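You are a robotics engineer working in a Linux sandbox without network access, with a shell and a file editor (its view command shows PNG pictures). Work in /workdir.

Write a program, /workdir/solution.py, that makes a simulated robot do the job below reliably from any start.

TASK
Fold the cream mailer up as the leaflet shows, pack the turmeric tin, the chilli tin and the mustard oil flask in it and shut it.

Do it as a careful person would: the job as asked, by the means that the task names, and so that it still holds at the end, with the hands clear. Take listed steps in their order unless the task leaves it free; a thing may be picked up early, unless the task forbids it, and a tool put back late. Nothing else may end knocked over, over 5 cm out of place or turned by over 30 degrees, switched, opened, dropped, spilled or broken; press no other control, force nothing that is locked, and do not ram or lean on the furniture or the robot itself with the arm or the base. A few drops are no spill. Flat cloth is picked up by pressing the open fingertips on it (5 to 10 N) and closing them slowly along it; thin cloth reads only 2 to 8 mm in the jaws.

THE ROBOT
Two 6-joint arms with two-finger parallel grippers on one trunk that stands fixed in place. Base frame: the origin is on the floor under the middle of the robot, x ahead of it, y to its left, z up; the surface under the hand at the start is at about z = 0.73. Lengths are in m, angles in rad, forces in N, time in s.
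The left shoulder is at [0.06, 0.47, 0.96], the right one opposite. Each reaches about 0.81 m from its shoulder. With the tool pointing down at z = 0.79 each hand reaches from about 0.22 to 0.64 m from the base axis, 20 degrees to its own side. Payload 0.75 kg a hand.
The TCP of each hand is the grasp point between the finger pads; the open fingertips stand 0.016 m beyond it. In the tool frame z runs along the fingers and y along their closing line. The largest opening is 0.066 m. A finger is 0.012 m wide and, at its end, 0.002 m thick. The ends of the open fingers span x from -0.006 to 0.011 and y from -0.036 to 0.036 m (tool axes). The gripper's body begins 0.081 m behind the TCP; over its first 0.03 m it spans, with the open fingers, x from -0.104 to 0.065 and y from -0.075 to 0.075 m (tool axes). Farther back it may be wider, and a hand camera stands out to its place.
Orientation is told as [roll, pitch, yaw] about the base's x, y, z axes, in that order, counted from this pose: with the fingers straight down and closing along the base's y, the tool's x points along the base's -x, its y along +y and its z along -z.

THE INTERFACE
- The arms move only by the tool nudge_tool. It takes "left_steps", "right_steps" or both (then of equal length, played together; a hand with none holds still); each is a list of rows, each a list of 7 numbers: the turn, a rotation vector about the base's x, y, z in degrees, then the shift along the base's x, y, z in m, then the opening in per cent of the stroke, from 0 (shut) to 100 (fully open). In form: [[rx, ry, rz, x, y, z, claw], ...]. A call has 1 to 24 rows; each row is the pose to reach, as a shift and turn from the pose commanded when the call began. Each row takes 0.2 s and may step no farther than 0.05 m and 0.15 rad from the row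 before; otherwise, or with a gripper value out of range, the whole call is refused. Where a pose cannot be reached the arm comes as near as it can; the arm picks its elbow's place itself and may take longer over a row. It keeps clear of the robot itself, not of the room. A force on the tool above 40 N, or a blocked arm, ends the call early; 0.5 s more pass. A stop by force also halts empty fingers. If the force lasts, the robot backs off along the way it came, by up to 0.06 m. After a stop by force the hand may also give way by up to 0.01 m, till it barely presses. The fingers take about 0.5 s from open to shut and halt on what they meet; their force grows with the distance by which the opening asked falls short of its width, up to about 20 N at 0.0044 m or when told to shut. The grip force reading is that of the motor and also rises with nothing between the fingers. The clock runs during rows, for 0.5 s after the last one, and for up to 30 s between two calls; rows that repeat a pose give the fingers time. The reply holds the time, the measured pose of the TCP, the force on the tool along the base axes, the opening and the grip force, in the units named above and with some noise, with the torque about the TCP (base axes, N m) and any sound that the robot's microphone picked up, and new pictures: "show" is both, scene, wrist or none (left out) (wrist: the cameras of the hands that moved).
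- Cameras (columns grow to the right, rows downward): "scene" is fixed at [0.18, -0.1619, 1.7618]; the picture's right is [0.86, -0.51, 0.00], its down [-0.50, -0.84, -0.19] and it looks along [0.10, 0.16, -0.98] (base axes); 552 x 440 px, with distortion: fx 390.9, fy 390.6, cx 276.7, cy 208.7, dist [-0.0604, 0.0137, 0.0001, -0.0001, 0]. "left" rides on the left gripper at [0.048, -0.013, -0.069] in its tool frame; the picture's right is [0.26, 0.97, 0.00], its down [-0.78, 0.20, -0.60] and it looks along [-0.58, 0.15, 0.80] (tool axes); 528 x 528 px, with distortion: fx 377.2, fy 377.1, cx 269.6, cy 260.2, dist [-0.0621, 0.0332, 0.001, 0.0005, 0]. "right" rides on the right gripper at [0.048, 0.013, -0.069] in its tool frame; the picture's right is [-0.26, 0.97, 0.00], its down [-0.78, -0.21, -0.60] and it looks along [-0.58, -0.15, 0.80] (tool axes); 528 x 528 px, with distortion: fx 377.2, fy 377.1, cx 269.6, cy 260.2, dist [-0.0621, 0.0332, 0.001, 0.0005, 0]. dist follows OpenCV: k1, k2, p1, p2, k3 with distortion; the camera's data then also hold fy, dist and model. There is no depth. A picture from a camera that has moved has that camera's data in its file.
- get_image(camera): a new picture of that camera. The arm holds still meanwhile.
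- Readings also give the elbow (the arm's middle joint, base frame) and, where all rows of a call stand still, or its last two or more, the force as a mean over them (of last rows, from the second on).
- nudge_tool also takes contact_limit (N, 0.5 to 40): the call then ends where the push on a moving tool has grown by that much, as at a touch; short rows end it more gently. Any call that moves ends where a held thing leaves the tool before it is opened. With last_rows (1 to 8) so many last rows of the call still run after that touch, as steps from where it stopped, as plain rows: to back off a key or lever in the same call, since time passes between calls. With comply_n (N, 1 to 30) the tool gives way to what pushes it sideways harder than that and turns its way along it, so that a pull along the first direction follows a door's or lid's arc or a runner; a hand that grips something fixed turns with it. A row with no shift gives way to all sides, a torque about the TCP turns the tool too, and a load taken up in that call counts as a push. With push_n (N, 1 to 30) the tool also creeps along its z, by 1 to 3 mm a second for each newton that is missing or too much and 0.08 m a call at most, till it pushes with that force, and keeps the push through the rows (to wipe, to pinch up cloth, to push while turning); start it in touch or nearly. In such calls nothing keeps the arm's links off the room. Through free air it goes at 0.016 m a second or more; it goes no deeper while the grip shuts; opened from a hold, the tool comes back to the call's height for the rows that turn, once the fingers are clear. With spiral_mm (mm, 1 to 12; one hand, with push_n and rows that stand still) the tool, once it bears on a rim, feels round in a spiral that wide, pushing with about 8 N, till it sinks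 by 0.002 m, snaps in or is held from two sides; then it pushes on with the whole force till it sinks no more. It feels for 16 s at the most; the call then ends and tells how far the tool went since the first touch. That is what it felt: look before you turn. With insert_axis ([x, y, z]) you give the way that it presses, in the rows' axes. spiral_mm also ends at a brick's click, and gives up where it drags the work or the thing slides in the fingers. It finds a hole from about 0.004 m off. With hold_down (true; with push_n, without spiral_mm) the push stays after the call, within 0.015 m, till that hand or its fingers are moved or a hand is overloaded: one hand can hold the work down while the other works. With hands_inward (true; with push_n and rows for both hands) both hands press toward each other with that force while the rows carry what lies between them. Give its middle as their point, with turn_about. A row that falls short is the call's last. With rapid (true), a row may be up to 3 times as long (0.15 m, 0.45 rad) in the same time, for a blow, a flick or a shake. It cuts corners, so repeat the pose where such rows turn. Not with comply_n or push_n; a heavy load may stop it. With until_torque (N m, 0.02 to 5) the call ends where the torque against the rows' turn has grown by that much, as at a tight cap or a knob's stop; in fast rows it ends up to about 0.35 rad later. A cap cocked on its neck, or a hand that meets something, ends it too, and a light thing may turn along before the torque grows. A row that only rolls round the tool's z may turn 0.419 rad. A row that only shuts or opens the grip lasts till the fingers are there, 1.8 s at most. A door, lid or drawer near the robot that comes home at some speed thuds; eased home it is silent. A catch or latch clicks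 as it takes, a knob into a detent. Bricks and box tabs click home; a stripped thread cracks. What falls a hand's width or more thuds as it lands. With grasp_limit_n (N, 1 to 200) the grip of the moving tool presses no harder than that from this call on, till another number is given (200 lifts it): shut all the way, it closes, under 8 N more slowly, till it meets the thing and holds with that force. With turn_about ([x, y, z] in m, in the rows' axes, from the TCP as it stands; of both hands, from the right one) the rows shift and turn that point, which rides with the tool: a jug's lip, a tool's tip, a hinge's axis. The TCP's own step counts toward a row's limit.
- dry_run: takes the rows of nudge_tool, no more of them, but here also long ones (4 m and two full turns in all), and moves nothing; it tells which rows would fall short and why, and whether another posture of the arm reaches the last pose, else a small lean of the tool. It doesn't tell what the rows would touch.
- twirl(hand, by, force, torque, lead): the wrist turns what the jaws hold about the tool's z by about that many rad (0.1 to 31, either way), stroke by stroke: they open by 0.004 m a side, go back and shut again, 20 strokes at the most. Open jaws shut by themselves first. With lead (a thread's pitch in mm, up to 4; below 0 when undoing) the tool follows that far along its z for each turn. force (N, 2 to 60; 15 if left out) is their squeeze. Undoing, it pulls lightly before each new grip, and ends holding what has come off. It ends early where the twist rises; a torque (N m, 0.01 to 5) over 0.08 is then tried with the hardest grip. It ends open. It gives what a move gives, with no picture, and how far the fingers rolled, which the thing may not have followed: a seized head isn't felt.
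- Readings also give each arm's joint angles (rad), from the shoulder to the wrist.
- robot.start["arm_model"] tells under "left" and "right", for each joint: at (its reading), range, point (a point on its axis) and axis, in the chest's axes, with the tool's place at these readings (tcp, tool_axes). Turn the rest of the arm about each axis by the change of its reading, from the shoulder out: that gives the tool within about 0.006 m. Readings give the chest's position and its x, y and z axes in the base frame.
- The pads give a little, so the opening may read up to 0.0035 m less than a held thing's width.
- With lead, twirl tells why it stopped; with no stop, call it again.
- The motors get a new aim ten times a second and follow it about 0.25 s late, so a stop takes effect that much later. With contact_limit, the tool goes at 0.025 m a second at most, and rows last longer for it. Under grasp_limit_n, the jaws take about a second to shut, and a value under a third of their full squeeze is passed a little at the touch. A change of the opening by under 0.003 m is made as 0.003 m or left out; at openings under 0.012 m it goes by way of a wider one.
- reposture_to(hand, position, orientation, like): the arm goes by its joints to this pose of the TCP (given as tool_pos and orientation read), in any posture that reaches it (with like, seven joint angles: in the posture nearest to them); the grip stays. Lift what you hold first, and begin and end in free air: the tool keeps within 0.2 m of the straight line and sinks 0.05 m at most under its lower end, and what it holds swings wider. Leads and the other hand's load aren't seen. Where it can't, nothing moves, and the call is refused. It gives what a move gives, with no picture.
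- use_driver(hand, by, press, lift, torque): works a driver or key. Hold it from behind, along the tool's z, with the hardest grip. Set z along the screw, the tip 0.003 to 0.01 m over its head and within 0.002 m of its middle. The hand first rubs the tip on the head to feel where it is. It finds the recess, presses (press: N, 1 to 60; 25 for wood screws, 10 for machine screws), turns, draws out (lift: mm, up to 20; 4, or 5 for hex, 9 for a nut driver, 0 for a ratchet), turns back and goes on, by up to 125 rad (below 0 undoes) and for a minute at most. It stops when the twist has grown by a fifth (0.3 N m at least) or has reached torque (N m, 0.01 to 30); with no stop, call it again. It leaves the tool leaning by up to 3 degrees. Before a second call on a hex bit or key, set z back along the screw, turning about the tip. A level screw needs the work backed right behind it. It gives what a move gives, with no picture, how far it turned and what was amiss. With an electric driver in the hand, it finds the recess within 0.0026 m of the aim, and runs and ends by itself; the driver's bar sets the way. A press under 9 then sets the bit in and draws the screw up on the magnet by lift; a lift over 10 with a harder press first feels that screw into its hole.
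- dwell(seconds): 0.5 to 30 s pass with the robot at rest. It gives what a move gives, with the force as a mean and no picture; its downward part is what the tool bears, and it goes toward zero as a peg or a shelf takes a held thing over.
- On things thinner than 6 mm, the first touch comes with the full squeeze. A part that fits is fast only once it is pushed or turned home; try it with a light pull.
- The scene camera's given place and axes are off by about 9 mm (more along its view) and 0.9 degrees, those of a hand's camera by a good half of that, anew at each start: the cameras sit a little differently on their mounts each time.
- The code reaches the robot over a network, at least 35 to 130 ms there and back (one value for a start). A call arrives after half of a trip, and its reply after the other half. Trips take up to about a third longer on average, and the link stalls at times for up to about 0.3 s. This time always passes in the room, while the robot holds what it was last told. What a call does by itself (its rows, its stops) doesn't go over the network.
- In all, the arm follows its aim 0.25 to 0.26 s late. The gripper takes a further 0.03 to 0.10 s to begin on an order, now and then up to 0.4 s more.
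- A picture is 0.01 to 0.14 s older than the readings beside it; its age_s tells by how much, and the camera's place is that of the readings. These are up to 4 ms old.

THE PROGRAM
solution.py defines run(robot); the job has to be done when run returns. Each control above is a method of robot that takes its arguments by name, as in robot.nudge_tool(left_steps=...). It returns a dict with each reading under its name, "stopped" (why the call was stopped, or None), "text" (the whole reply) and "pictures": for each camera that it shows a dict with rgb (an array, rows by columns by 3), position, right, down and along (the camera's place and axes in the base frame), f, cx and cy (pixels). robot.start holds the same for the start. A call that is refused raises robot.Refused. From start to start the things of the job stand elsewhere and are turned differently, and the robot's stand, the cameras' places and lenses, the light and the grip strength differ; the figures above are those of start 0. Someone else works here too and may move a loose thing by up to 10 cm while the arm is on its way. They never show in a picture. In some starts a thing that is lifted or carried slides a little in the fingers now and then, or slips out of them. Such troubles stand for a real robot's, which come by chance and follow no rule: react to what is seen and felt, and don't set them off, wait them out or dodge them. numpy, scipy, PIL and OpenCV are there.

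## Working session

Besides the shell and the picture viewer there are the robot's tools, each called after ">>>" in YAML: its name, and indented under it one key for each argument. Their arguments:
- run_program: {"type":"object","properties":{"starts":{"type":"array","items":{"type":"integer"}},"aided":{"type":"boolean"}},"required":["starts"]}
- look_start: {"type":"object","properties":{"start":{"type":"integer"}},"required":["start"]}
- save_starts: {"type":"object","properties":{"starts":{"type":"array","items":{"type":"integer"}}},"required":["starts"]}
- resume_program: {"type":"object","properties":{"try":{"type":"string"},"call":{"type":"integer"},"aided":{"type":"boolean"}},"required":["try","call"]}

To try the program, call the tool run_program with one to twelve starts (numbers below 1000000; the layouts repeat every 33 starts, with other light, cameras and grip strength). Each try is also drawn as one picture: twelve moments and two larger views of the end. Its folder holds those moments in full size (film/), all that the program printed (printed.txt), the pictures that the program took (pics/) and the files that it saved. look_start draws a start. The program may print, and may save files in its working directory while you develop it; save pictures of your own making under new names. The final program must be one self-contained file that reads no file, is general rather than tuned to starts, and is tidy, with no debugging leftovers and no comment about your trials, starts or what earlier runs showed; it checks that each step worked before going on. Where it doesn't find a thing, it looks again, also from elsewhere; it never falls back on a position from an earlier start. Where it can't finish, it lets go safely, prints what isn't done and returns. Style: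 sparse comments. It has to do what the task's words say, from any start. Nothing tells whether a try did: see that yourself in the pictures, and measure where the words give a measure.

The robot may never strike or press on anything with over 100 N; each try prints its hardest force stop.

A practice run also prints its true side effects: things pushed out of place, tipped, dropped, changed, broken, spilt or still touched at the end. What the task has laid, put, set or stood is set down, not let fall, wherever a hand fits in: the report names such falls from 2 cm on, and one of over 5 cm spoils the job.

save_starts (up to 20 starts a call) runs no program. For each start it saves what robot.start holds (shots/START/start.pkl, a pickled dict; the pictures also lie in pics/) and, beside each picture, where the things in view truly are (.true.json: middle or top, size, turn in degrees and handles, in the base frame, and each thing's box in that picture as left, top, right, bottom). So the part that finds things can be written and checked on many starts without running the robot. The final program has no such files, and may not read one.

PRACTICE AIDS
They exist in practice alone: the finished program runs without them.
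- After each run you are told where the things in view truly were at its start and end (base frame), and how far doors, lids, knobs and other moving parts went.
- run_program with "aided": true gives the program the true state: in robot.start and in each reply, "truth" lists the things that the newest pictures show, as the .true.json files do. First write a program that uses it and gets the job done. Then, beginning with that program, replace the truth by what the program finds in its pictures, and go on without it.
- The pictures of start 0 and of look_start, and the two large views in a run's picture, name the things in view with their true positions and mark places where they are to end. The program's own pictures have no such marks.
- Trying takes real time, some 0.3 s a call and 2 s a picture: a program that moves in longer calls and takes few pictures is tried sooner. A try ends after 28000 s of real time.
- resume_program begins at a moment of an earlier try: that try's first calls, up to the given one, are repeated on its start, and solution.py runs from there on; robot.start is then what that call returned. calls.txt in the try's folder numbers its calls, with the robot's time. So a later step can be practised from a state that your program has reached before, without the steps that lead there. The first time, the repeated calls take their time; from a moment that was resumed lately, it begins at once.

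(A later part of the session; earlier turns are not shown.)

```bash
cd /workdir; cat dev/g_lid.py dev/h_main.py
```

```text
# ---------------------------------------------------------------- packing and shutting

LID = vec(52, 0, 53)
ACROSS = vec(0, 1, 0)
HOVER = 80


def hand_balls(hand, pose):
    """Balls (x, y, z, radius) that fill the hand; the first two are the fingertips."""
    balls = [(3.5, f * (pose.gap / 2 + y), z, r) for y, z, r in ((1, 12, 5), (4, -3, 10), (8, -22, 16), (12, -48, 23)) for f in (1, -1)]
    balls += [(0, y, -82, 27) for y in (-52, -20, 20, 52)] + [(46, -13 * SIDE[hand], -78, 22), (-85, 0, -112, 30), (-50, 0, -118, 22)]
    balls = np.array(balls + [(0, 0, z, 40) for z in (-125, -165, -205)])
    return np.c_[pose.p + balls[:, :3] @ pose.R.T, balls[:, 3]]


def item_balls(item, spot):
    ends = (-15, 15) if item is FLASK else (0,)
    return np.array([(*(spot.centre + along * vec(cos(spot.yaw), sin(spot.yaw))), BOARD_Z + 10, 22) for along in ends])


class Room:
    """What a hand has to keep clear of: the mailer, the other items, the robot's stand and the leaflet."""

    def __init__(self, box, spots, back):
        shape = Shape(box)
        middles = (shape.corners.min(1) + shape.corners.max(1))[EDGE_PANEL] / 2
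        card = np.r_[shape.points[::2], (shape.points + middles)[::3] / 2]
        self.balls = np.vstack([np.c_[card, np.ones(len(card))], *(item_balls(*found) for found in spots.items())])
        self.back = back

    def clearance(self, balls):
        x, z, r = balls[:, 0], balls[:, 2], balls[:, 3]
        apart = np.linalg.norm(balls[:, None, :3] - self.balls[:, :3], axis=2) - self.balls[:, 3]
        stand = np.hypot(np.maximum(x - 180, 0), np.maximum(z - 830, 0))
        leaflet = (self.back - x) * sin(61) + (z - BOARD_Z) * cos(61)
        return (np.minimum(apart.min(1), np.minimum(stand, leaflet)) - r).min()


Grasp = namedtuple('Grasp', 'azimuth tilt via lift')


class Packer(Folder):
    def over(self, point, azimuth, tilt, gap, above=0):
        return at(vec(*point[:2], BOARD_Z + 10 + above), lean(azimuth, tilt, azimuth + 180), gap)

    def route(self, item, spot, grasp, gap, above):
        """Poses from over the item to beside the mailer, while the hand turns square to that."""
        side = SIDE[item.hand]
        points = np.array([spot.centre, *(self.box.point(x, y * side, 0)[:2] for x, y in (*grasp.via, (-15, 225)))])
        reached = np.cumsum(np.r_[0, np.linalg.norm(np.diff(points, axis=0), axis=1) + 1])
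        count = 2 + int(max(reached[-1] / 30, abs(grasp.azimuth) / 15))
        return [self.over([np.interp(u * reached[-1], reached, p) for p in points.T], grasp.azimuth * (1 - u) + self.box.place[2] * u,
                          grasp.tilt * (1 - u) + np.clip(grasp.tilt, 12, 16) * u, gap, above) for u in np.linspace(0, 1, count)]

    def plan(self, item, spot, room):
        """The grasp and the route that leave most room, with little turn and lean of the hand."""
        hand, side, arm = item.hand, SIDE[item.hand], self.bot.arms[item.hand]

        def room_for(poses):
            if any(arm.solve(p.p + 6 * unit(p.p - shoulder(hand)), p.R) is None for p in poses):
                return -1000
            return min(room.clearance(hand_balls(hand, p)) for p in poses)

        bearing = np.arctan2(*(spot.centre - shoulder(hand)[:2])[::-1]) / D
        turns = (side * (spot.yaw - bearing)) % 180 + vec(0, 180) if item is FLASK else np.arange(15, 200, 15)
        options = []
        for azimuth, tilt in itertools.product(bearing + side * turns, (12, 18, 24, 30, 4, -4, -12)):
            free = room_for([self.over(spot.centre, azimuth, tilt, STROKE, above) for above in (0, 30, HOVER)])
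            options.append((min(free, 14) - abs(tilt - 12) / 3 - abs(azimuth) / 40, azimuth, tilt))
        x = self.box.local(hand, vec(*spot.centre, 0))[0]
        plans = []
        for merit, azimuth, tilt in sorted(options)[-5:]:
            for via, lift in itertools.product(((), ((x, 260),), ((x, 300), (0, 300))), (35, 70)):
                grasp = Grasp(azimuth, tilt, via, lift)
                free = min(room_for(self.route(item, spot, grasp, STROKE, HOVER)), room_for(self.route(item, spot, grasp, item.width, lift)))
                plans.append((merit + min(free, 20) - len(via) - lift / 20, grasp))
        merit, grasp = max(plans, key=lambda p: p[0])
        if merit < -20:
            raise Trouble(f'there is no room to take the {item.name}')
        return grasp

    def slot(self, item, tilt, gap, above=0, push=0):
        low = 2 + 10 + item.width / 2 * abs(sin(item.roll))
        pose = self.pose(item.hand, (1.6 * (tilt - 12), item.slot, low + above), (tilt, 0, -180), gap, push=(0, 0, -push))
        return self.about(pose, (0, item.slot * SIDE[item.hand], low + above), vec(1, 0, 0), item.roll * SIDE[item.hand])

    def take(self, item, spot, room):
        """Go down on the item, looking at it on the way, and shut the fingers on it."""
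        bot, hand = self.bot, item.hand
        grasp = self.plan(item, spot, room)
        self.go(**{hand: self.route(item, spot, grasp, STROKE, HOVER)[::-1]})
        for above in (HOVER, 35):
            bot.move(80, 1, **{hand: self.over(spot.centre, grasp.azimuth, grasp.tilt, STROKE, above)})
            seen = find_items(bot.look(hand), np.c_[spot.centre - 150, spot.centre + 150]).get(item)
            turned = 0 if seen is None else (seen.yaw - spot.yaw + 90) % 180 - 90
            if seen is None or np.linalg.norm(seen.centre - spot.centre) > 15 or abs(turned) > 12:
                bot.move(120, **{hand: self.route(item, spot, grasp, STROKE, HOVER)})
                raise Trouble(f'the {item.name} is not where it was')
            spot, grasp = seen, grasp._replace(azimuth=grasp.azimuth + turned)
        bot.move(50, 1, **{hand: [self.over(spot.centre, grasp.azimuth, grasp.tilt, STROKE, above) for above in (30, 0)]})
        bot.move(50, 2, **{hand: self.over(spot.centre, grasp.azimuth, grasp.tilt, 0)})
        if abs(bot.arms[hand].gap - item.width + 1.5) > 4:
            bot.move(50, 1, **{hand: self.over(spot.centre, grasp.azimuth, grasp.tilt, STROKE)})
            bot.move(120, **{hand: self.route(item, spot, grasp, STROKE, HOVER)})
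            raise Trouble(f'the {item.name} is not in the fingers')
        return spot, grasp

    def set_down(self, item, spot, room, target):
        """Take the item and set it down at the target, which is also turned as that says."""
        bot, hand = self.bot, item.hand
        spot, grasp = self.take(item, spot, room)

        def there(gap, above=0):
            return self.over(target.centre, target.yaw, grasp.tilt, gap, above)

        bot.move(70, holding=True, **{hand: self.over(spot.centre, grasp.azimuth, grasp.tilt, 0, 45)})
        bot.move(90, holding=True, **{hand: bot.swing(hand, there(0, 45))})
        bot.move(50, 2, holding=True, **{hand: [there(0, 8), there(0)._replace(push=-3 * UP)]})
        bot.move(40, 2, **{hand: there(STROKE)})
        bot.move(100, **{hand: there(STROKE, HOVER)})

    def pack(self, item, spot, room):
        bot, hand = self.bot, item.hand
        spot, grasp = self.take(item, spot, room)
        tilt = np.clip(grasp.tilt, 12, 16)
        beside = self.pose(hand, (-15, 160, 76), (tilt, 0, -180))
        bot.move(90, holding=True, **{hand: self.route(item, spot, grasp, 0, grasp.lift) + [beside, self.slot(item, tilt, 0, 62)]})
        bot.move(50, 2, holding=True, **{hand: [self.slot(item, tilt, 0, 10), self.slot(item, tilt, 0, 0, 3)]})
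        gap = item.width + 5
        bot.move(40, 2, **{hand: self.slot(item, tilt, gap)})
        bot.move(100, **{hand: [self.slot(item, tilt, gap, 90), self.pose(hand, (-25, 190, 150), (tilt, -10, -180), gap)]})

    def hold_side(self, hand, y, **others):
        """Press both open fingertips on the top of a side wall. Returns the way off it."""
        def on_wall(above=0, push=0):
            return self.pose(hand, (-23, y + max(above - 10, 0) / 2, 55 + above), (0, -50, 90), 38, push=(0, 0, -push))

        self.go(**{hand: on_wall(70)}, **others)
        for _ in range(3):
            self.bot.move(100, 1, **{hand: on_wall(10)})
            self.bot.move(60, 1, **{hand: [on_wall(), on_wall(push=15)]})
            if self.tip(hand)[2] > 46:
                return [on_wall(12), on_wall(70)]
            self.bot.move(60, **{hand: on_wall(20)})
            y -= 4
        raise Trouble('the side wall is not under the fingers')

    def on_front(self, hand, gap, above=0, push=0):
        """Astride the front wall; the open hand stands forward, clear of the tuck flap."""
        return self.pose(hand, (-51.4 - max(gap / 2 - 6, 0), 10 + .3 * above, 24 + above), (0, -17, 90), gap, push=(0, 0, -push))

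    def hold_front(self, hand, wide, push):
        self.go(**{hand: [self.on_front(hand, wide, above) for above in (110, 45, 0)]})
        self.bot.move(50, 1, **{hand: [self.on_front(hand, gap) for gap in (12, 0, 0)] + [self.on_front(hand, 0, push=push)]})

    def leave_front(self, hand, wide):
        self.bot.move(60, **{hand: [self.on_front(hand, gap) for gap in (0, 14, 14, wide)]})
        self.bot.move(150, **{hand: self.on_front(hand, wide, 110)})

    def move_tray(self, hand, target):
        """Slide the mailer by its front wall."""
        self.hold_front(hand, 24, 0)
        self.box.place = target.copy()
        self.bot.move(50, 2, **{hand: self.on_front(hand, 0)})
        self.leave_front(hand, 24)

    def with_lid(self, pose):
        """A pose that is meant for the upright lid, carried along with the lid if that leans."""
        lid = self.box.folds['lid']
        return self.about(pose, LID, ACROSS, -lid) if lid > 6 else pose

    def fold_tuck(self, hand):
        """Pinch the tuck flap from the side and roll it over."""
        bot, other = self.bot, OTHER[hand]

        def grip(fold, gap, back=0):
            pose = self.pose(hand, LID + (0, 52 + back, 118 + .58 * back), (0, -60, 90), gap)
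            return self.with_lid(self.about(pose, LID + 100 * UP, ACROSS, -fold))

        rest = max(self.box.folds['tuck'], 0)
        off = self.hold_side(other, 78, **{hand: [grip(0, 40, 90), grip(rest, 40, 70)]})
        bot.move(100, **{hand: grip(rest, 40)})
        bot.move(40, 1, **{hand: grip(rest, 0)})
        bot.move(100, **{hand: [grip(a, 0) for a in np.linspace(rest, 130, 10)[1:]]})
        bot.wait(6)
        bot.move(120, **{hand: [grip(a, 0) for a in (110, 90, 76)] + [grip(76, 30)] * 2 + [grip(76, 30, 70)]})
        self.go(200, **{hand: [grip(40, 30, 90), grip(0, 30, 90)], other: off})

    def fold_wing(self, hand):
        bot, other = self.bot, OTHER[hand]

        def behind(x, y, gap, push=(0, 0), away=0):
            return self.with_lid(self.pose(hand, vec(x, y, 95) + away * vec(0, 55, 35), (0, -59, -90), gap, -1, (*push, 0)))

        arc = ((62, 113, 64), (33, 112, 64, (-2, -1)), (17, 99, 64, (-1.5, -2.5)), (17, 81, 64, (0, -3)), (23, 68, 64, (0, -2)),
               (33, 61, 58), (46, 61, 9))
        self.hold_front(other, STROKE, 10)
        self.go(200, **{hand: [behind(75, 113, 64, away=1), behind(75, 113, 64)]})
        bot.move(60, **{hand: [behind(*a) for a in arc]})
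        bot.wait(2)
        bot.move(120, **{hand: [behind(x, y, 55 - x) for x, y in ((33, 61), (27, 69), (22, 86))]
                         + [behind(22, 103, 40), behind(22, 103, 40, away=1)]})
        self.leave_front(other, STROKE)

    def on_lid(self, hand, fold, r, tilt=0, gap=STROKE, above=0, press=0):
        """The rear fingertip on the lid, r from its crease, with the push that bends the lid that far."""
        spring = 0 if above else np.clip((fold - self.box.folds['lid']) / 6, 0, 4)
        tip = LID + ry(-fold) @ vec(1 + above, 20, r)
        return self.pose(hand, tip, (tilt, -10, -90), gap, 1, ry(-fold) @ vec(-spring - press, 0, 0))

    def astride(self, hand, fold, tuck, down):
        """One fingertip on the lid and the other so far down the tuck flap, which they hold at its angle."""
        line = ry(-fold) @ (vec(1, 0, 68) - vec(0, 0, 100) - ry(-tuck) @ vec(1, 0, down))
        return self.on_lid(hand, fold, 68, np.arctan2(line[2], line[0]) / D, np.linalg.norm(line))

    def shut(self, hand):
        """Lower the lid, and keep the tuck flap bent in until its edge is well behind the front wall."""
        bot, other = self.bot, OTHER[hand]
        arc = [(a, np.interp(a, (24, 50), (76, 68))) for a in np.linspace(np.clip(self.box.folds['lid'], 0, 50), 51, 6)]
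        start = self.on_lid(hand, *arc[0], above=7)
        off = self.hold_side(other, 88, **{hand: [start._replace(p=start.p + 104 * UP), start]})
        bot.move(50, 1, **{hand: [self.on_lid(hand, *a) for a in arc]})
        bot.move(40, 1, **{hand: [self.astride(hand, 51, tuck, 30) for tuck in (75, 98, 122)]})
        bot.move(40, 1, **{hand: [self.astride(hand, *a) for a in ((63, 122, 30), (70, 118, 25), (76, 112, 17))]})
        bot.move(100, **{other: off})
        bot.move(60, **{hand: self.on_lid(hand, 80, 68)})
        bot.move(40, 3, **{hand: [self.on_lid(hand, 90, 68, press=press) for press in (1, 10)]})
        bot.move(80, **{hand: [self.on_lid(hand, 90, 68, above=above) for above in (1, 90)]})


# ---------------------------------------------------------------- the job

Step = namedtuple('Step', 'name action hoped')
TRIES = 5


class Job(Packer):
    """Looks at the mailer, does the first step that is still open, and looks again."""

    def __init__(self, bot, box, board):
        super().__init__(bot, box)
        self.board, self.home = board, vec(WORK[0], box.place[1], 0)
        self.bounds = (180, box.place[0] + 290), (box.place[1] - 520, box.place[1] + 520)
        self.spots, self.clicked, self.tries = {}, set(), Counter()

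    def note_items(self, views):
        for view in views:
            self.spots.update(find_items(view, self.bounds))

    def survey(self, hoped):
        for _ in range(3):
            self.rest()
            views, before = [self.bot.look(camera) for camera in (*HANDS, 'scene')], self.box.place
            share = fit_box(views, self.board, self.box, hoped)
            if share > .8 and np.linalg.norm((self.box.place - before) * [1, 1, 3]) < 25:
                break
        else:
            raise Trouble('the mailer is not seen clearly')
        for hand in HANDS:
            wall = dict.fromkeys((f'{hand} {part}' for part in ('outer', 'top', 'inner', 'front ear', 'back ear')), 89.7)
            wall.update(front=88.5, back=89)
            outer, rolled = self.box.side_folds(hand)
            if outer > 80 and rolled > 155 and (hand in self.clicked or self.tries[f'roll the {hand} side'] >= 3):
                self.box.folds.update(wall)
                self.box.locked.update(wall)
        self.note_items(views[::-1])

    def packed(self, item):
        return item in self.spots and (np.abs(self.box.local('left', vec(*self.spots[item].centre, 0))[:2]) < [32, 66]).all()

    def search(self, item):
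        """Look for the item from one place after another."""
        bot = self.bot
        for hand in (item.hand, OTHER[item.hand]):
            for x, y, tilt in ((110, 280, 25), (0, 340, 15), (200, 180, 40), (60, 420, 25), (-30, 180, 10)):
                if item in self.spots:
                    return
                side = SIDE[hand]
                pose = looking_at(bot.arms[hand], self.box.point(x, y * side, 0), lean(0, tilt, 180), 320)
                if bot.arms[hand].solve(pose.p, pose.R) is not None:
                    self.go(settle=1, **{hand: pose})
                    self.note_items([bot.look('scene'), bot.look(hand)])
            self.rest()
        if item not in self.spots:
            raise Trouble(f'the {item.name} was not found')

    def room(self):
        return Room(self.box, self.spots, self.bounds[0][1])

    def fetch(self, item):
        self.search(item)
        if not self.packed(item):
            self.pack(item, self.spots.pop(item), self.room())

    def margin(self, item, spot):
        """How far the item lies from where the mailer will be folded and packed."""
        y = self.home[1]
        low, high = vec(WORK[0] - 55, min(y - 213, WORK[1] - 160)), vec(WORK[0] + 95, max(y + 213, WORK[1] + 160))
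        balls = item_balls(item, spot)
        return (np.linalg.norm(balls[:, :2] - np.clip(balls[:, :2], low, high), axis=1) - balls[:, 3]).min()

    def set_aside(self, item):
        spot, side = self.spots.pop(item), SIDE[item.hand]
        room = self.room()

        def merit(target):
            apart = room.clearance(item_balls(item, target))
            return min(self.margin(item, target), 35) + min(apart, 60) - np.linalg.norm(target.centre - spot.centre) / 20

        targets = [Spot(vec(x, self.home[1] + y * side), 20 * side) for x in range(360, 461, 25) for y in range(260, 341, 20)]
        self.set_down(item, spot, room, max(targets, key=merit))

    def roll(self, hand):
        self.roll_side(hand)
        if 'click' in self.bot.heard:
            self.clicked.add(hand)

    def astray(self, target, slack):
        off = self.box.place - target
        return np.linalg.norm(off * [1, 1, 4]) > slack or off[0] < -11

    def forming_step(self):
        box, folds = self.box, self.box.folds
        loose = [hand for hand in ('right', 'left') if f'{hand} outer' not in box.locked]
        eared = max(folds[f'{hand} {wall} ear'] for hand in HANDS for wall in ('front', 'back')) > 45
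        if not loose:
            return None
        if folds['front'] < 8:
            for item in ITEMS:
                if item not in self.spots:
                    return Step(f'find the {item.name}', lambda: self.search(item), {})
                if self.margin(item, self.spots[item]) < 0:
                    return Step(f'set the {item.name} aside', lambda: self.set_aside(item), {})
            if box.place[0] < WORK[0] - 7 or self.astray(self.home, 80):
                return Step('shift the blank', lambda: self.shift_blank(self.home), {})
        if folds['front'] < 78 and not eared:
            return Step('fold the front wall', lambda: self.fold_front('right'), {'front': 87})
        if self.astray(self.home, 30 if folds['back'] > 15 else 80):
            return Step('move the mailer back', lambda: self.move_tray('right', self.home), {})
        if folds['back'] < 74 and not eared:
            return Step('fold the back wall', lambda: self.fold_back('right'), {'back': 85})
        for hand in loose:
            walls = [wall for wall in ('front', 'back') if folds[f'{hand} {wall} ear'] < 68]
            if walls and folds[f'{hand} outer'] < 15:
                return Step(f'fold the {hand} ears', lambda: self.fold_ears(hand, walls), {f'{hand} {wall} ear': 90 for wall in walls})
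        for hand in loose[::-1]:
            out, up = box.side_edge(hand)
            if out > 60 and up < 60:
                return Step(f'raise the {hand} side', lambda: self.raise_side(hand), {f'{hand} outer': 27, f'{hand} top': 38})
        hand = loose[0]
        return Step(f'roll the {hand} side', lambda: self.roll(hand), {f'{hand} {part}': 90 for part in ('outer', 'top', 'inner')})

    def closing_step(self):
        folds = self.box.folds
        if folds['lid'] > 85:
            return None
        if self.astray(WORK, 24) and folds['lid'] < 30:
            return Step('move the tray', lambda: self.move_tray('right', WORK), {})
        if folds['lid'] < 30:
            for item in ITEMS:
                if not self.packed(item):
                    return Step(f'pack the {item.name}', lambda: self.fetch(item), {})
            if folds['tuck'] < 58:
                return Step('fold the tuck flap', lambda: self.fold_tuck('right'), {'tuck': 76})
            for hand in ('right', 'left'):
                if folds[f'{hand} wing'] < 83:
                    return Step(f'fold the {hand} wing', lambda: self.fold_wing(hand), {f'{hand} wing': 93})
        return Step('shut the lid', lambda: self.shut('left'), {'lid': 90, 'tuck': 89})

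    def withdraw(self):
        """Open the hands where they are, and raise them."""
        bot = self.bot
        for rise, speed in ((0, 60), (110, 60)):
            poses = {h: bot.aimed(h) for h in HANDS}
            try:
                bot.move(speed, 2, **{h: Pose(p.p + UP * min(rise, max(BOARD_Z + 230 - p.p[2], 0)), p.R,
                                              min(STROKE, bot.arms[h].gap + 12)) for h, p in poses.items()})
            except Trouble as trouble:
                print(trouble)

    def attempt(self, step):
        self.tries[step.name] += 1
        if self.tries[step.name] > TRIES:
            raise Trouble(f'could not {step.name}')
        try:
            step.action()
        except Trouble as trouble:
            print(f'{step.name}: {trouble}')
            self.withdraw()
        self.survey(step.hoped)

    def work(self):
        while step := self.forming_step() or self.closing_step():
            self.attempt(step)


def run(robot):
    bot = Robot(robot)
    try:
        place, views = calibrate(bot)
        job = Job(bot, Box(place), find_board(views[-1], place))
        job.note_items(views)
        job.survey({})
        job.work()
        print('The mailer is folded, packed and shut.')
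    except Trouble as trouble:
        print(f'Not done: {trouble}.')
```

```bash
cd /workdir; cat dev/c_box.py dev/d_see.py dev/e_items.py
```

```text
# ---------------------------------------------------------------- the mailer

Panel = namedtuple('Panel', 'parent pivot axis outline')


def panels():
    """The blank's panels as they lie flat, with x toward the lid. The base can rock up about its back crease."""
    def both(half):
        return half + [(x, -y) for x, y in half[::-1]]

    found = {
        'base': Panel('board', (51, 0), (0, 1, 0), both([(-51, 91), (51, 91)])),
        'front': Panel('base', (-51, 0), (0, 1, 0), both([(-103.1, 88), (-51, 88)])),
        'back': Panel('base', (51, 0), (0, -1, 0), both([(51, 88), (103, 88)])),
        'lid': Panel('back', (103, 0), (0, -1, 0), both([(103, 82.5), (203, 82.5)])),
        'tuck': Panel('lid', (203, 0), (0, -1, 0),
                      both([(203, 78.7), (231.9, 78.8), (239.5, 75.6), (246.5, 69.8), (249.4, 60.3)]))}
    ear = [(53.1, 88), (53.6, 132), (57.1, 135.5), (85.7, 135.5), (100.2, 110.4), (101.6, 88)]
    wing = [(105.2, 82.5), (107.6, 93.9), (116.3, 105.2), (129, 115.9), (147.4, 126.8), (183.3, 126.8), (198.9, 82.5)]
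    for hand, s in SIDE.items():
        for name, parent, pivot, outline in (
                ('front ear', 'front', 88, [(-x, y) for x, y in ear]),
                ('back ear', 'back', 88, ear),
                ('wing', 'lid', 82.5, wing),
                ('outer', 'base', 91, [(-52, 91), (-52, 143), (52, 143), (52, 91)]),
                ('top', f'{hand} outer', 143, [(-50, 143), (-50, 148), (50, 148), (50, 143)]),
                ('inner', f'{hand} top', 148, [(-49, 148), (-46, 198.4), (46, 198.4), (49, 148)])):
            found[f'{hand} {name}'] = Panel(parent, (0, pivot * s), (s, 0, 0), [(x, y * s) for x, y in outline])
    return found


PANELS = panels()


class Box:
    """Where the mailer lies (x, y, yaw) and how far each of its creases is folded."""

    def __init__(self, place):
        self.place = vec(*place)
        self.folds = dict.fromkeys(PANELS, 0.)
        self.locked = set()

    def frames(self):
        found = {'board': (vec(*self.place[:2], BOARD_Z), rz(self.place[2]))}
        for name, fold in self.folds.items():
            parent, pivot, axis, _ = PANELS[name]
            (p, R), o, T = found[parent], vec(*pivot, 1), rx(fold * axis[0]) if axis[0] else ry(fold * axis[1])
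            found[name] = p + R @ (o - T @ o), R @ T
        return {name: found[name] for name in PANELS}

    def side_folds(self, hand):
        return self.folds[f'{hand} outer'], self.folds[f'{hand} top'] + self.folds[f'{hand} inner']

    def side_edge(self, hand):
        """How far out from its crease, and how high, the free edge of a side wall is."""
        angles = np.cumsum([self.folds[f'{hand} {part}'] for part in ('outer', 'top', 'inner')])
        return cos(angles) @ [52, 5, 50.4], sin(angles) @ [52, 5, 50.4]

    def point(self, x, y, z):
        return rz(self.place[2]) @ vec(x, y, z) + [*self.place[:2], BOARD_Z]

    def local(self, hand, p):
        return (p - self.point(0, 0, 0)) @ rz(self.place[2]) * [1, SIDE[hand], 1]

    def pose(self, hand, tip, slant, gap=0., finger=0, push=(0, 0, 0)):
        """A hand's pose in the mailer's frame, told as for the left hand; the right hand's is its mirror image.

        slant is how far the fingers point off the vertical toward x and toward y, and their spin.
        """
        s, R = SIDE[hand], rz(self.place[2])
        mirror = vec(1, s, 1)
        axes = lean(np.arctan2(slant[1] * s, slant[0]) / D, np.hypot(slant[0], slant[1]), slant[2] * s)
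        return at(self.point(*(mirror * tip)), R @ axes, gap, finger * s, R @ (mirror * push))


# ---------------------------------------------------------------- seeing the mailer

HINGES = list(PANELS)[1:]
WAYS = 12


def panel_edges():
    """Points along the panels' edges, with their panel, direction and outward way, and each panel's bounding lines."""
    def on_hinge(name, point):
        _, pivot, axis, _ = PANELS[name]
        return abs((point - pivot) @ np.abs(axis[1::-1])) < 2.2

    rows, bounds = [], np.zeros((len(PANELS), 10, 3))
    for k, (name, panel) in enumerate(PANELS.items()):
        corners = vec(*panel.outline)
        for i, (a, b) in enumerate(zip(corners, np.roll(corners, -1, 0))):
            length, t = np.linalg.norm(b - a), unit(b - a)
            out = vec(t[1], -t[0]) * np.sign(vec(t[1], -t[0]) @ (a - corners.mean(0)))
            bounds[k, i] = *out, -out @ a
            if not any(p.parent == name and on_hinge(n, a) and on_hinge(n, b) for n, p in PANELS.items()):
                crease = k > 0 and on_hinge(name, a) and on_hinge(name, b)
                count = max(1, round(length / 5))
                rows += [(k, crease, *(a + t * length * (j + .5) / count), 1, *t, 0, *out, 0) for j in range(count)]
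    rows = np.array(rows)
    return rows[:, 0].astype(int), rows[:, 1] > 0, rows[:, 2:].reshape(-1, 3, 3), bounds


EDGE_PANEL, EDGE_IS_CREASE, EDGE_AXES, BOUNDS = panel_edges()
CORNERS = np.array([[(*panel.outline[min(i, len(panel.outline) - 1)], 1) for i in range(10)] for panel in PANELS.values()])


class Shape:
    """The mailer's panels and edges in the base frame."""

    def __init__(self, box):
        self.p, self.R = map(np.array, zip(*box.frames().values()))
        self.points, self.along, self.out = np.einsum('nij,nkj->kni', self.R[EDGE_PANEL], EDGE_AXES)
        self.points += self.p[EDGE_PANEL]
        self.corners = self.p[:, None] + CORNERS @ self.R.transpose(0, 2, 1)
        folds = np.abs(vec(*box.folds.values()))
        shown = vec(*[not (name in box.locked and 'ear' in name) for name in PANELS])
        self.weight = np.where(EDGE_IS_CREASE, .6 * np.clip(folds / 40 - .25, 0, 1)[EDGE_PANEL], 1) * shown[EDGE_PANEL]

    def hidden(self, eye, points):
        local = (np.r_[[eye], points] - self.p[:, None]) @ self.R
        ray, local = local[:, :1] - local[:, 1:], local[:, 1:]
        share = (1 - local[..., 2]) / (ray[..., 2] + 1e-9)
        hit = local + ray * share[..., None]
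        hit[..., 2] = 1
        within = (BOUNDS @ hit.transpose(0, 2, 1)).max(1) < .5
        return (within & (share < 1) & (share * np.linalg.norm(eye - points, axis=1) > 2.5)).any(0)

    def visible(self, eye):
        """An edge whose cut is turned away from the eye shows the rim of its near face."""
        normal, to_eye = self.R[EDGE_PANEL, :, 2], eye - self.points
        away = ((self.out * to_eye).sum(1) < 0) | EDGE_IS_CREASE
        return self.points + normal * (CARD / 2 * away * np.sign((normal * to_eye).sum(1)))[:, None]


class Sight:
    """What a view shows: where there is card (+1) and board (-1), and how strong an edge runs in each direction."""

    def __init__(self, view, board):
        self.view, self.pose, self.covered = view, view.pose, view.covered()
        red, blue = view.soft[..., 0], view.soft[..., 2]
        card = (red > .97 * blue) & (blue > .52 * red) & (red > 45)
        self.card = (card.astype(np.float32) - is_blue(view.soft)) * ~self.covered * view.mask(board)
        self.worth = 1 if view.hand else 3
        logs = np.log(view.rgb[..., ::2].astype(np.float32) + 15)
        v, u = np.mgrid[-7:8, -7:8]
        self.edges = []
        for angle in np.arange(WAYS) * 180 / WAYS:
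            along, across = u * cos(angle) + v * sin(angle), v * cos(angle) - u * sin(angle)
            kernel = across * np.exp(-along ** 2 / 18 - across ** 2 / 1.3)
            slope = (cv2.filter2D(logs, -1, kernel / (kernel * across).sum()) ** 2).mean(-1)
            self.edges.append(cv2.GaussianBlur(slope / (slope + .05 ** 2), (0, 0), 1.))
        self.edges = np.concatenate(self.edges)

    def strength(self, uv, way):
        return self.view.sample(uv + np.stack([0 * way, way * self.view.size[1]], -1)[:, None], self.edges)

    def trace(self, shape):
        """The edge points that the view should show: their numbers, pixels, steps in pixels and directions."""
        view = self.view
        points = shape.visible(view.pose[0])
        uv = view.project(points)
        k = np.flatnonzero(view.inside(uv) & (shape.weight > 0))
        k = k[~self.covered[uv[k, 1].astype(int), uv[k, 0].astype(int)]]
        k = k[~shape.hidden(view.pose[0], shape.points[k])]
        step = (view.project(points[k] + shape.along[k]) - uv[k]) * 5
        return k, uv[k], step, np.round(np.arctan2(step[:, 1], step[:, 0]) / np.pi * WAYS).astype(int) % WAYS

    def silhouette(self, shape):
        mask = np.zeros(self.card.shape, np.uint8)
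        for outline in np.round(np.clip(self.view.project(shape.corners), -2e3, 2e3) * 16).astype(np.int32):
            cv2.fillConvexPoly(mask, outline, 1, shift=4)
        return mask

    def score(self, shape, slack):
        k, uv, step, way = self.trace(shape)
        total = cv2.sumElems(cv2.copyTo(self.card, self.silhouette(shape)))[0] / 5
        if len(k):
            length, t = np.linalg.norm(step, axis=1), unit(step)
            found = self.strength(uv[:, None] + t[:, None, ::-1] * [1, -1] * vec(-slack, 0, slack)[:, None], way).max(1)
            (u, v), (tu, tv) = uv.T.astype(np.float32), t.T.astype(np.float32)
            i, j = np.nonzero((np.abs(u[:, None] - u) < 9) & (np.abs(v[:, None] - v) < 9))
            du, dv = u[i] - u[j], v[i] - v[j]
            same = ((np.abs(du * tu[j] + dv * tv[j]) < length[j] / 2 + .01) & (np.abs(dv * tu[j] - du * tv[j]) < 2 + slack)
                    & (np.abs(tu[i] * tu[j] + tv[i] * tv[j]) > .95))
            doubles = np.bincount(j, same, len(k))
            total += ((found - .4) * length * shape.weight[k] / np.maximum(doubles, 1)).sum()
        return total * self.worth


def shift_box(sight, box, reach):
    """Move the mailer to where its outline best covers the card in the scene view."""
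    view, start, best = sight.view, box.place, (-np.inf, None)
    card = cv2.copyMakeBorder(sight.card, *[reach] * 4, cv2.BORDER_CONSTANT, value=0)
    middle = view.project(box.point(0, 0, 25))
    for yaw in np.arange(-reach, reach + 1, 3) * .7:
        box.place = start + [0, 0, yaw]
        mask = sight.silhouette(Shape(box))
        x, y, w, h = cv2.boundingRect(mask)
        scores = cv2.matchTemplate(card[y:y + h + 2 * reach, x:x + w + 2 * reach],
                                   mask[y:y + h, x:x + w].astype(np.float32), cv2.TM_CCORR)
        _, score, _, spot = cv2.minMaxLoc(scores)
        if score > best[0]:
            best = score, vec(*view.on_plane(middle + spot - reach, BOARD_Z + 25)[0, :2], box.place[2])
    box.place = best[1]


def support(sights, box, slack=1.5):
    shape = Shape(box)
    return sum(sight.score(shape, slack) for sight in sights)


def chain_moves(names):
    """Changes of hinges that follow each other, singly and such that the last panel stays about where it is."""
    return [{name: 1} for name in names] + [{a: 1, b: -k} for a, b in zip(names, names[1:]) for k in (1, 2)]


def place_moves(box):
    """Changes of place, also such that the upright walls lean to keep their tops where they are."""
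    moves = [{'x': 1}, {'y': 1}, {'yaw': .5}]
    if box.folds['front'] > 50:
        moves += [{'x': 1, 'front': -1.1}]
        if box.folds['back'] > 50:
            moves += [{'x': 1, 'back': .45}, {'x': 1, 'front': -1.1, 'back': .45}, {'x': 1, 'front': -1.1, 'back': 1.1, 'lid': -1.1}]
    return [move for move in moves if box.locked.isdisjoint(move)]


def climb(sights, box, moves, steps):
    """Make moves for as long as the views bear the model out better."""
    best, state = support(sights, box), (box.place, box.folds)
    for step in steps:
        for _ in range(8):
            before = best
            for move, size in itertools.product(moves, (step, -step)):
                box.place = state[0] + size * vec(*[move.get(key, 0) for key in ('x', 'y', 'yaw')])
                box.folds = {name: fold + size * move.get(name, 0) for name, fold in state[1].items()}
                if (new := support(sights, box)) > best + 2 * step:
                    best, state = new, (box.place, box.folds)
            if best == before:
                break
    box.place, box.folds = state
    return best


def choose(sights, box, options):
    """Take that one of the optional angles which, after a little change, the views bear out best."""
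    def score(option):
        box.folds = {**box.folds, **option}
        return support(sights, box, 2.5)

    found = []
    for option in sorted(options, key=score)[-3:]:
        box.folds = {**box.folds, **option}
        found.append((climb(sights, box, chain_moves([name for name in option if name != 'base']), (4, 2)), box.folds))
    box.folds = max(found, key=lambda f: f[0])[1]


def refine(sights, box, names, reaches):
    """Fit place and hinges to the nearest edges, while each camera may lie a little off its reading."""
    start = np.r_[box.place, [box.folds[n] for n in names], np.zeros(3 * len(sights))]
    spread = np.r_[10, 10, 4, np.full(len(names), 2.), np.full(3 * len(sights), 1.)]

    def apply(x):
        box.place = x[:3].copy()
        box.folds.update(zip(names, x[3:]))
        for sight, offset in zip(sights, x[3 + len(names):].reshape(-1, 3)):
            sight.view.pose = sight.pose[0] + offset, sight.pose[1]
        return Shape(box)

    x = start.copy()
    for reach in reaches:
        shape, marks = apply(x), []
        for sight in sights:
            k, uv, step, way = sight.trace(shape)
            if not len(k):
                continue
            n, d = unit(step)[:, ::-1] * [1, -1], np.arange(-reach - 1, reach + 1.1, .5)
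            profile = sight.strength(uv[:, None] + n[:, None] * d[:, None], way)
            crest = (profile >= np.roll(profile, 1, 1)) & (profile >= np.roll(profile, -1, 1)) & (np.abs(d) <= reach)
            offset, strength = peak(d, profile, profile * crest * np.exp(-.5 * (d / reach) ** 2))
            weight = np.clip(strength - .25, 0, 1) * shape.weight[k] * np.minimum(np.linalg.norm(step, axis=1), 8) / 8
            marks.append((sight.view, k, n, offset, weight / (1 + (2 * offset / reach) ** 2)))
        if not marks:
            return

        def pixels(shape):
            return np.concatenate([(view.project(shape.points[k]) * n).sum(1) for view, k, n, _, _ in marks])

        now = pixels(shape)
        J = np.array([pixels(apply(x + dx)) - now for dx in np.eye(len(x)) * .01]).T / .01
        offset, weight = (np.concatenate([m[i] for m in marks]) for i in (3, 4))
        x += np.linalg.solve(J.T @ (J * weight[:, None]) + np.diag(spread ** -2.),
                             J.T @ (weight * offset) - (x - start) / spread ** 2)
    apply(x)


def angles_to_try(name):
    if name.endswith('outer'):
        hand = name.split()[0]
        return [{name: a, f'{hand} top': b / 2, f'{hand} inner': b / 2} for a in range(0, 91, 10) for b in range(0, 181, 20)]
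    if name == 'back':
        return ([{'base': 0, 'back': a, 'lid': b} for a in range(0, 111, 5) for b in (0, 15)]
                + [{'base': a, 'back': a, 'lid': 0} for a in range(10, 50, 5)])
    return [{name: a} for a in range(-20, 96 if name == 'lid' else 136, 5)]


def fit_box(views, board, box, hoped):
    """Bring the model into line with the views, the scene's last, after an attempt to fold hinges to the hoped angles.

    Returns the share of the model's outline that is filled with card.
    """
    sights = [Sight(view, board) for view in views]
    found, start = [], (box.place, box.folds)
    for change in ({}, hoped) if hoped else ({},):
        box.place, box.folds = start[0], {**start[1], **change}
        shift_box(sights[-1], box, 51)
        found.append((climb(sights, box, place_moves(box), (8, 4, 2)), box.place, box.folds))
    _, box.place, box.folds = max(found, key=lambda f: f[0])
    free = [name for name in HINGES if name not in box.locked]
    for _ in range(2):
        for name in hoped:
            if not name.endswith(('top', 'inner')):
                choose(sights, box, angles_to_try(name))
        for chain in (['front'], ['back', 'lid']):
            if box.folds[chain[0]] > 10:
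                climb(sights, box, chain_moves([name for name in chain if name in free]), (3, 1.5))
        climb(sights, box, place_moves(box), (6, 2, 1))
        refine(sights, box, free, (3, 2, 2))
    inside = [sight.card[sight.silhouette(Shape(box)) > 0] for sight in sights]
    return min((card > 0).sum() / ((card != 0).sum() + 20) for card in inside if len(card))


# ---------------------------------------------------------------- seeing the tins and the flask

Item = namedtuple('Item', 'name hand width height slot roll')
TURMERIC = Item('turmeric tin', 'left', 41, 26, 50, 12)
CHILLI = Item('chilli tin', 'left', 41, 26, -53, -14)
FLASK = Item('mustard oil flask', 'right', 34, 21, 0, 0)
ITEMS = TURMERIC, CHILLI, FLASK
Spot = namedtuple('Spot', 'centre yaw')


def label_edge(item, yaw):
    """Pairs of points round the item's white label: one on its coloured rim, and one on the label."""
    if item is FLASK:
        rows = np.array([(x, 11 * s, 0, s) for s in (1, -1) for x in np.linspace(-17, 17, 9)]
                        + [(20.2 * s, y, s, 0) for s in (1, -1) for y in np.linspace(-8, 8, 5)])
        points, out = rows[:, :2], rows[:, 2:]
    else:
        out = np.array([(cos(a), sin(a)) for a in range(0, 360, 12)])
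        points = 17.7 * out
    return np.stack([points + 1.7 * out, points - 2.2 * out]) @ rz(yaw)[:2, :2].T


def rough_places(view, item, tint, bounds):
    """The few places (x, y, yaw) that look most like the item's label."""
    xs, ys = (np.arange(*b, 2.) for b in bounds)
    top, yaws, scores = view.from_above(xs, ys, BOARD_Z + item.height, tint), range(0, 180, 15 if item is FLASK else 180), []
    for yaw in yaws:
        rim, label = (np.histogram2d(*points.T, [np.arange(-27, 28, 2)] * 2)[0] for points in label_edge(item, yaw))
        scores.append(cv2.filter2D(np.minimum(top, .3), -1, rim) - cv2.filter2D(np.abs(top), -1, label))
    best = np.max(scores, axis=0)
    for _ in range(8):
        j, i = cv2.minMaxLoc(best)[3]
        yield xs[i], ys[j], yaws[np.argmax([score[i, j] for score in scores])]
        cv2.circle(best, (j, i), 6, -100, -1)


def find_items(view, bounds):
    """Where the items lie that a view shows within the bounds (x, y). Only ratios count, so that shadows do no harm."""
    r, g, b = view.soft.transpose(2, 0, 1)
    red, yellow, green, pale = (r - g) / (r + 15), (g - b) / (r + 15), (g - np.maximum(r, b)) / (g + 15), np.log(b + 15)

    def read(image, points, z):
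        return view.sample(view.project(np.insert(points, 2, BOARD_Z + z, axis=-1)), image)

    found = {}
    for item in ITEMS:
        tint, z, best = red - np.abs(yellow) if item is CHILLI else 1.5 * yellow - red.clip(0), item.height, 0
        for place in rough_places(view, item, tint, bounds):
            turns = range(-12, 13, 2) if item is FLASK else [0]
            tries = np.array(list(itertools.product(turns, range(-4, 5), range(-4, 5))))[:, [1, 2, 0]] + place
            rim, label = np.repeat(np.stack([label_edge(item, place[2] + a) for a in turns], 1), 81, 1) + tries[:, None, :2]
            contrast = np.minimum((read(tint, rim, z) - read(tint, label, z).clip(0)) / .06,
                                  (read(pale, label, z) - read(pale, rim, z)) / .15)
            scores = (contrast.clip(0) / (1 + np.abs(contrast))).mean(1)
            weights = np.exp(40 * (scores - scores.max()))
            *centre, yaw = weights @ tries / weights.sum()
            inside = centre + label_edge(item, yaw)[1] * vec(.2, .45, .7)[:, None, None]
            sure = (contrast[scores.argmax()] / .7).clip(0, 1).mean() > .84 and np.percentile(read(red, inside, z), 85) < .19
            if item is FLASK:
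                way = vec(cos(yaw), sin(yaw))
                cap = (read(green, centre + np.arange(29, 38)[:, None] * [[way], [-way]], 15).mean(1) * [1, -1]).sum()
                centre, yaw, sure = centre + 7 * way * np.sign(cap), yaw + 180 * (cap < 0), sure and abs(cap) > .04
            if sure and scores.max() > best:
                found[item], best = Spot(vec(*centre), yaw), scores.max()
    return found
```

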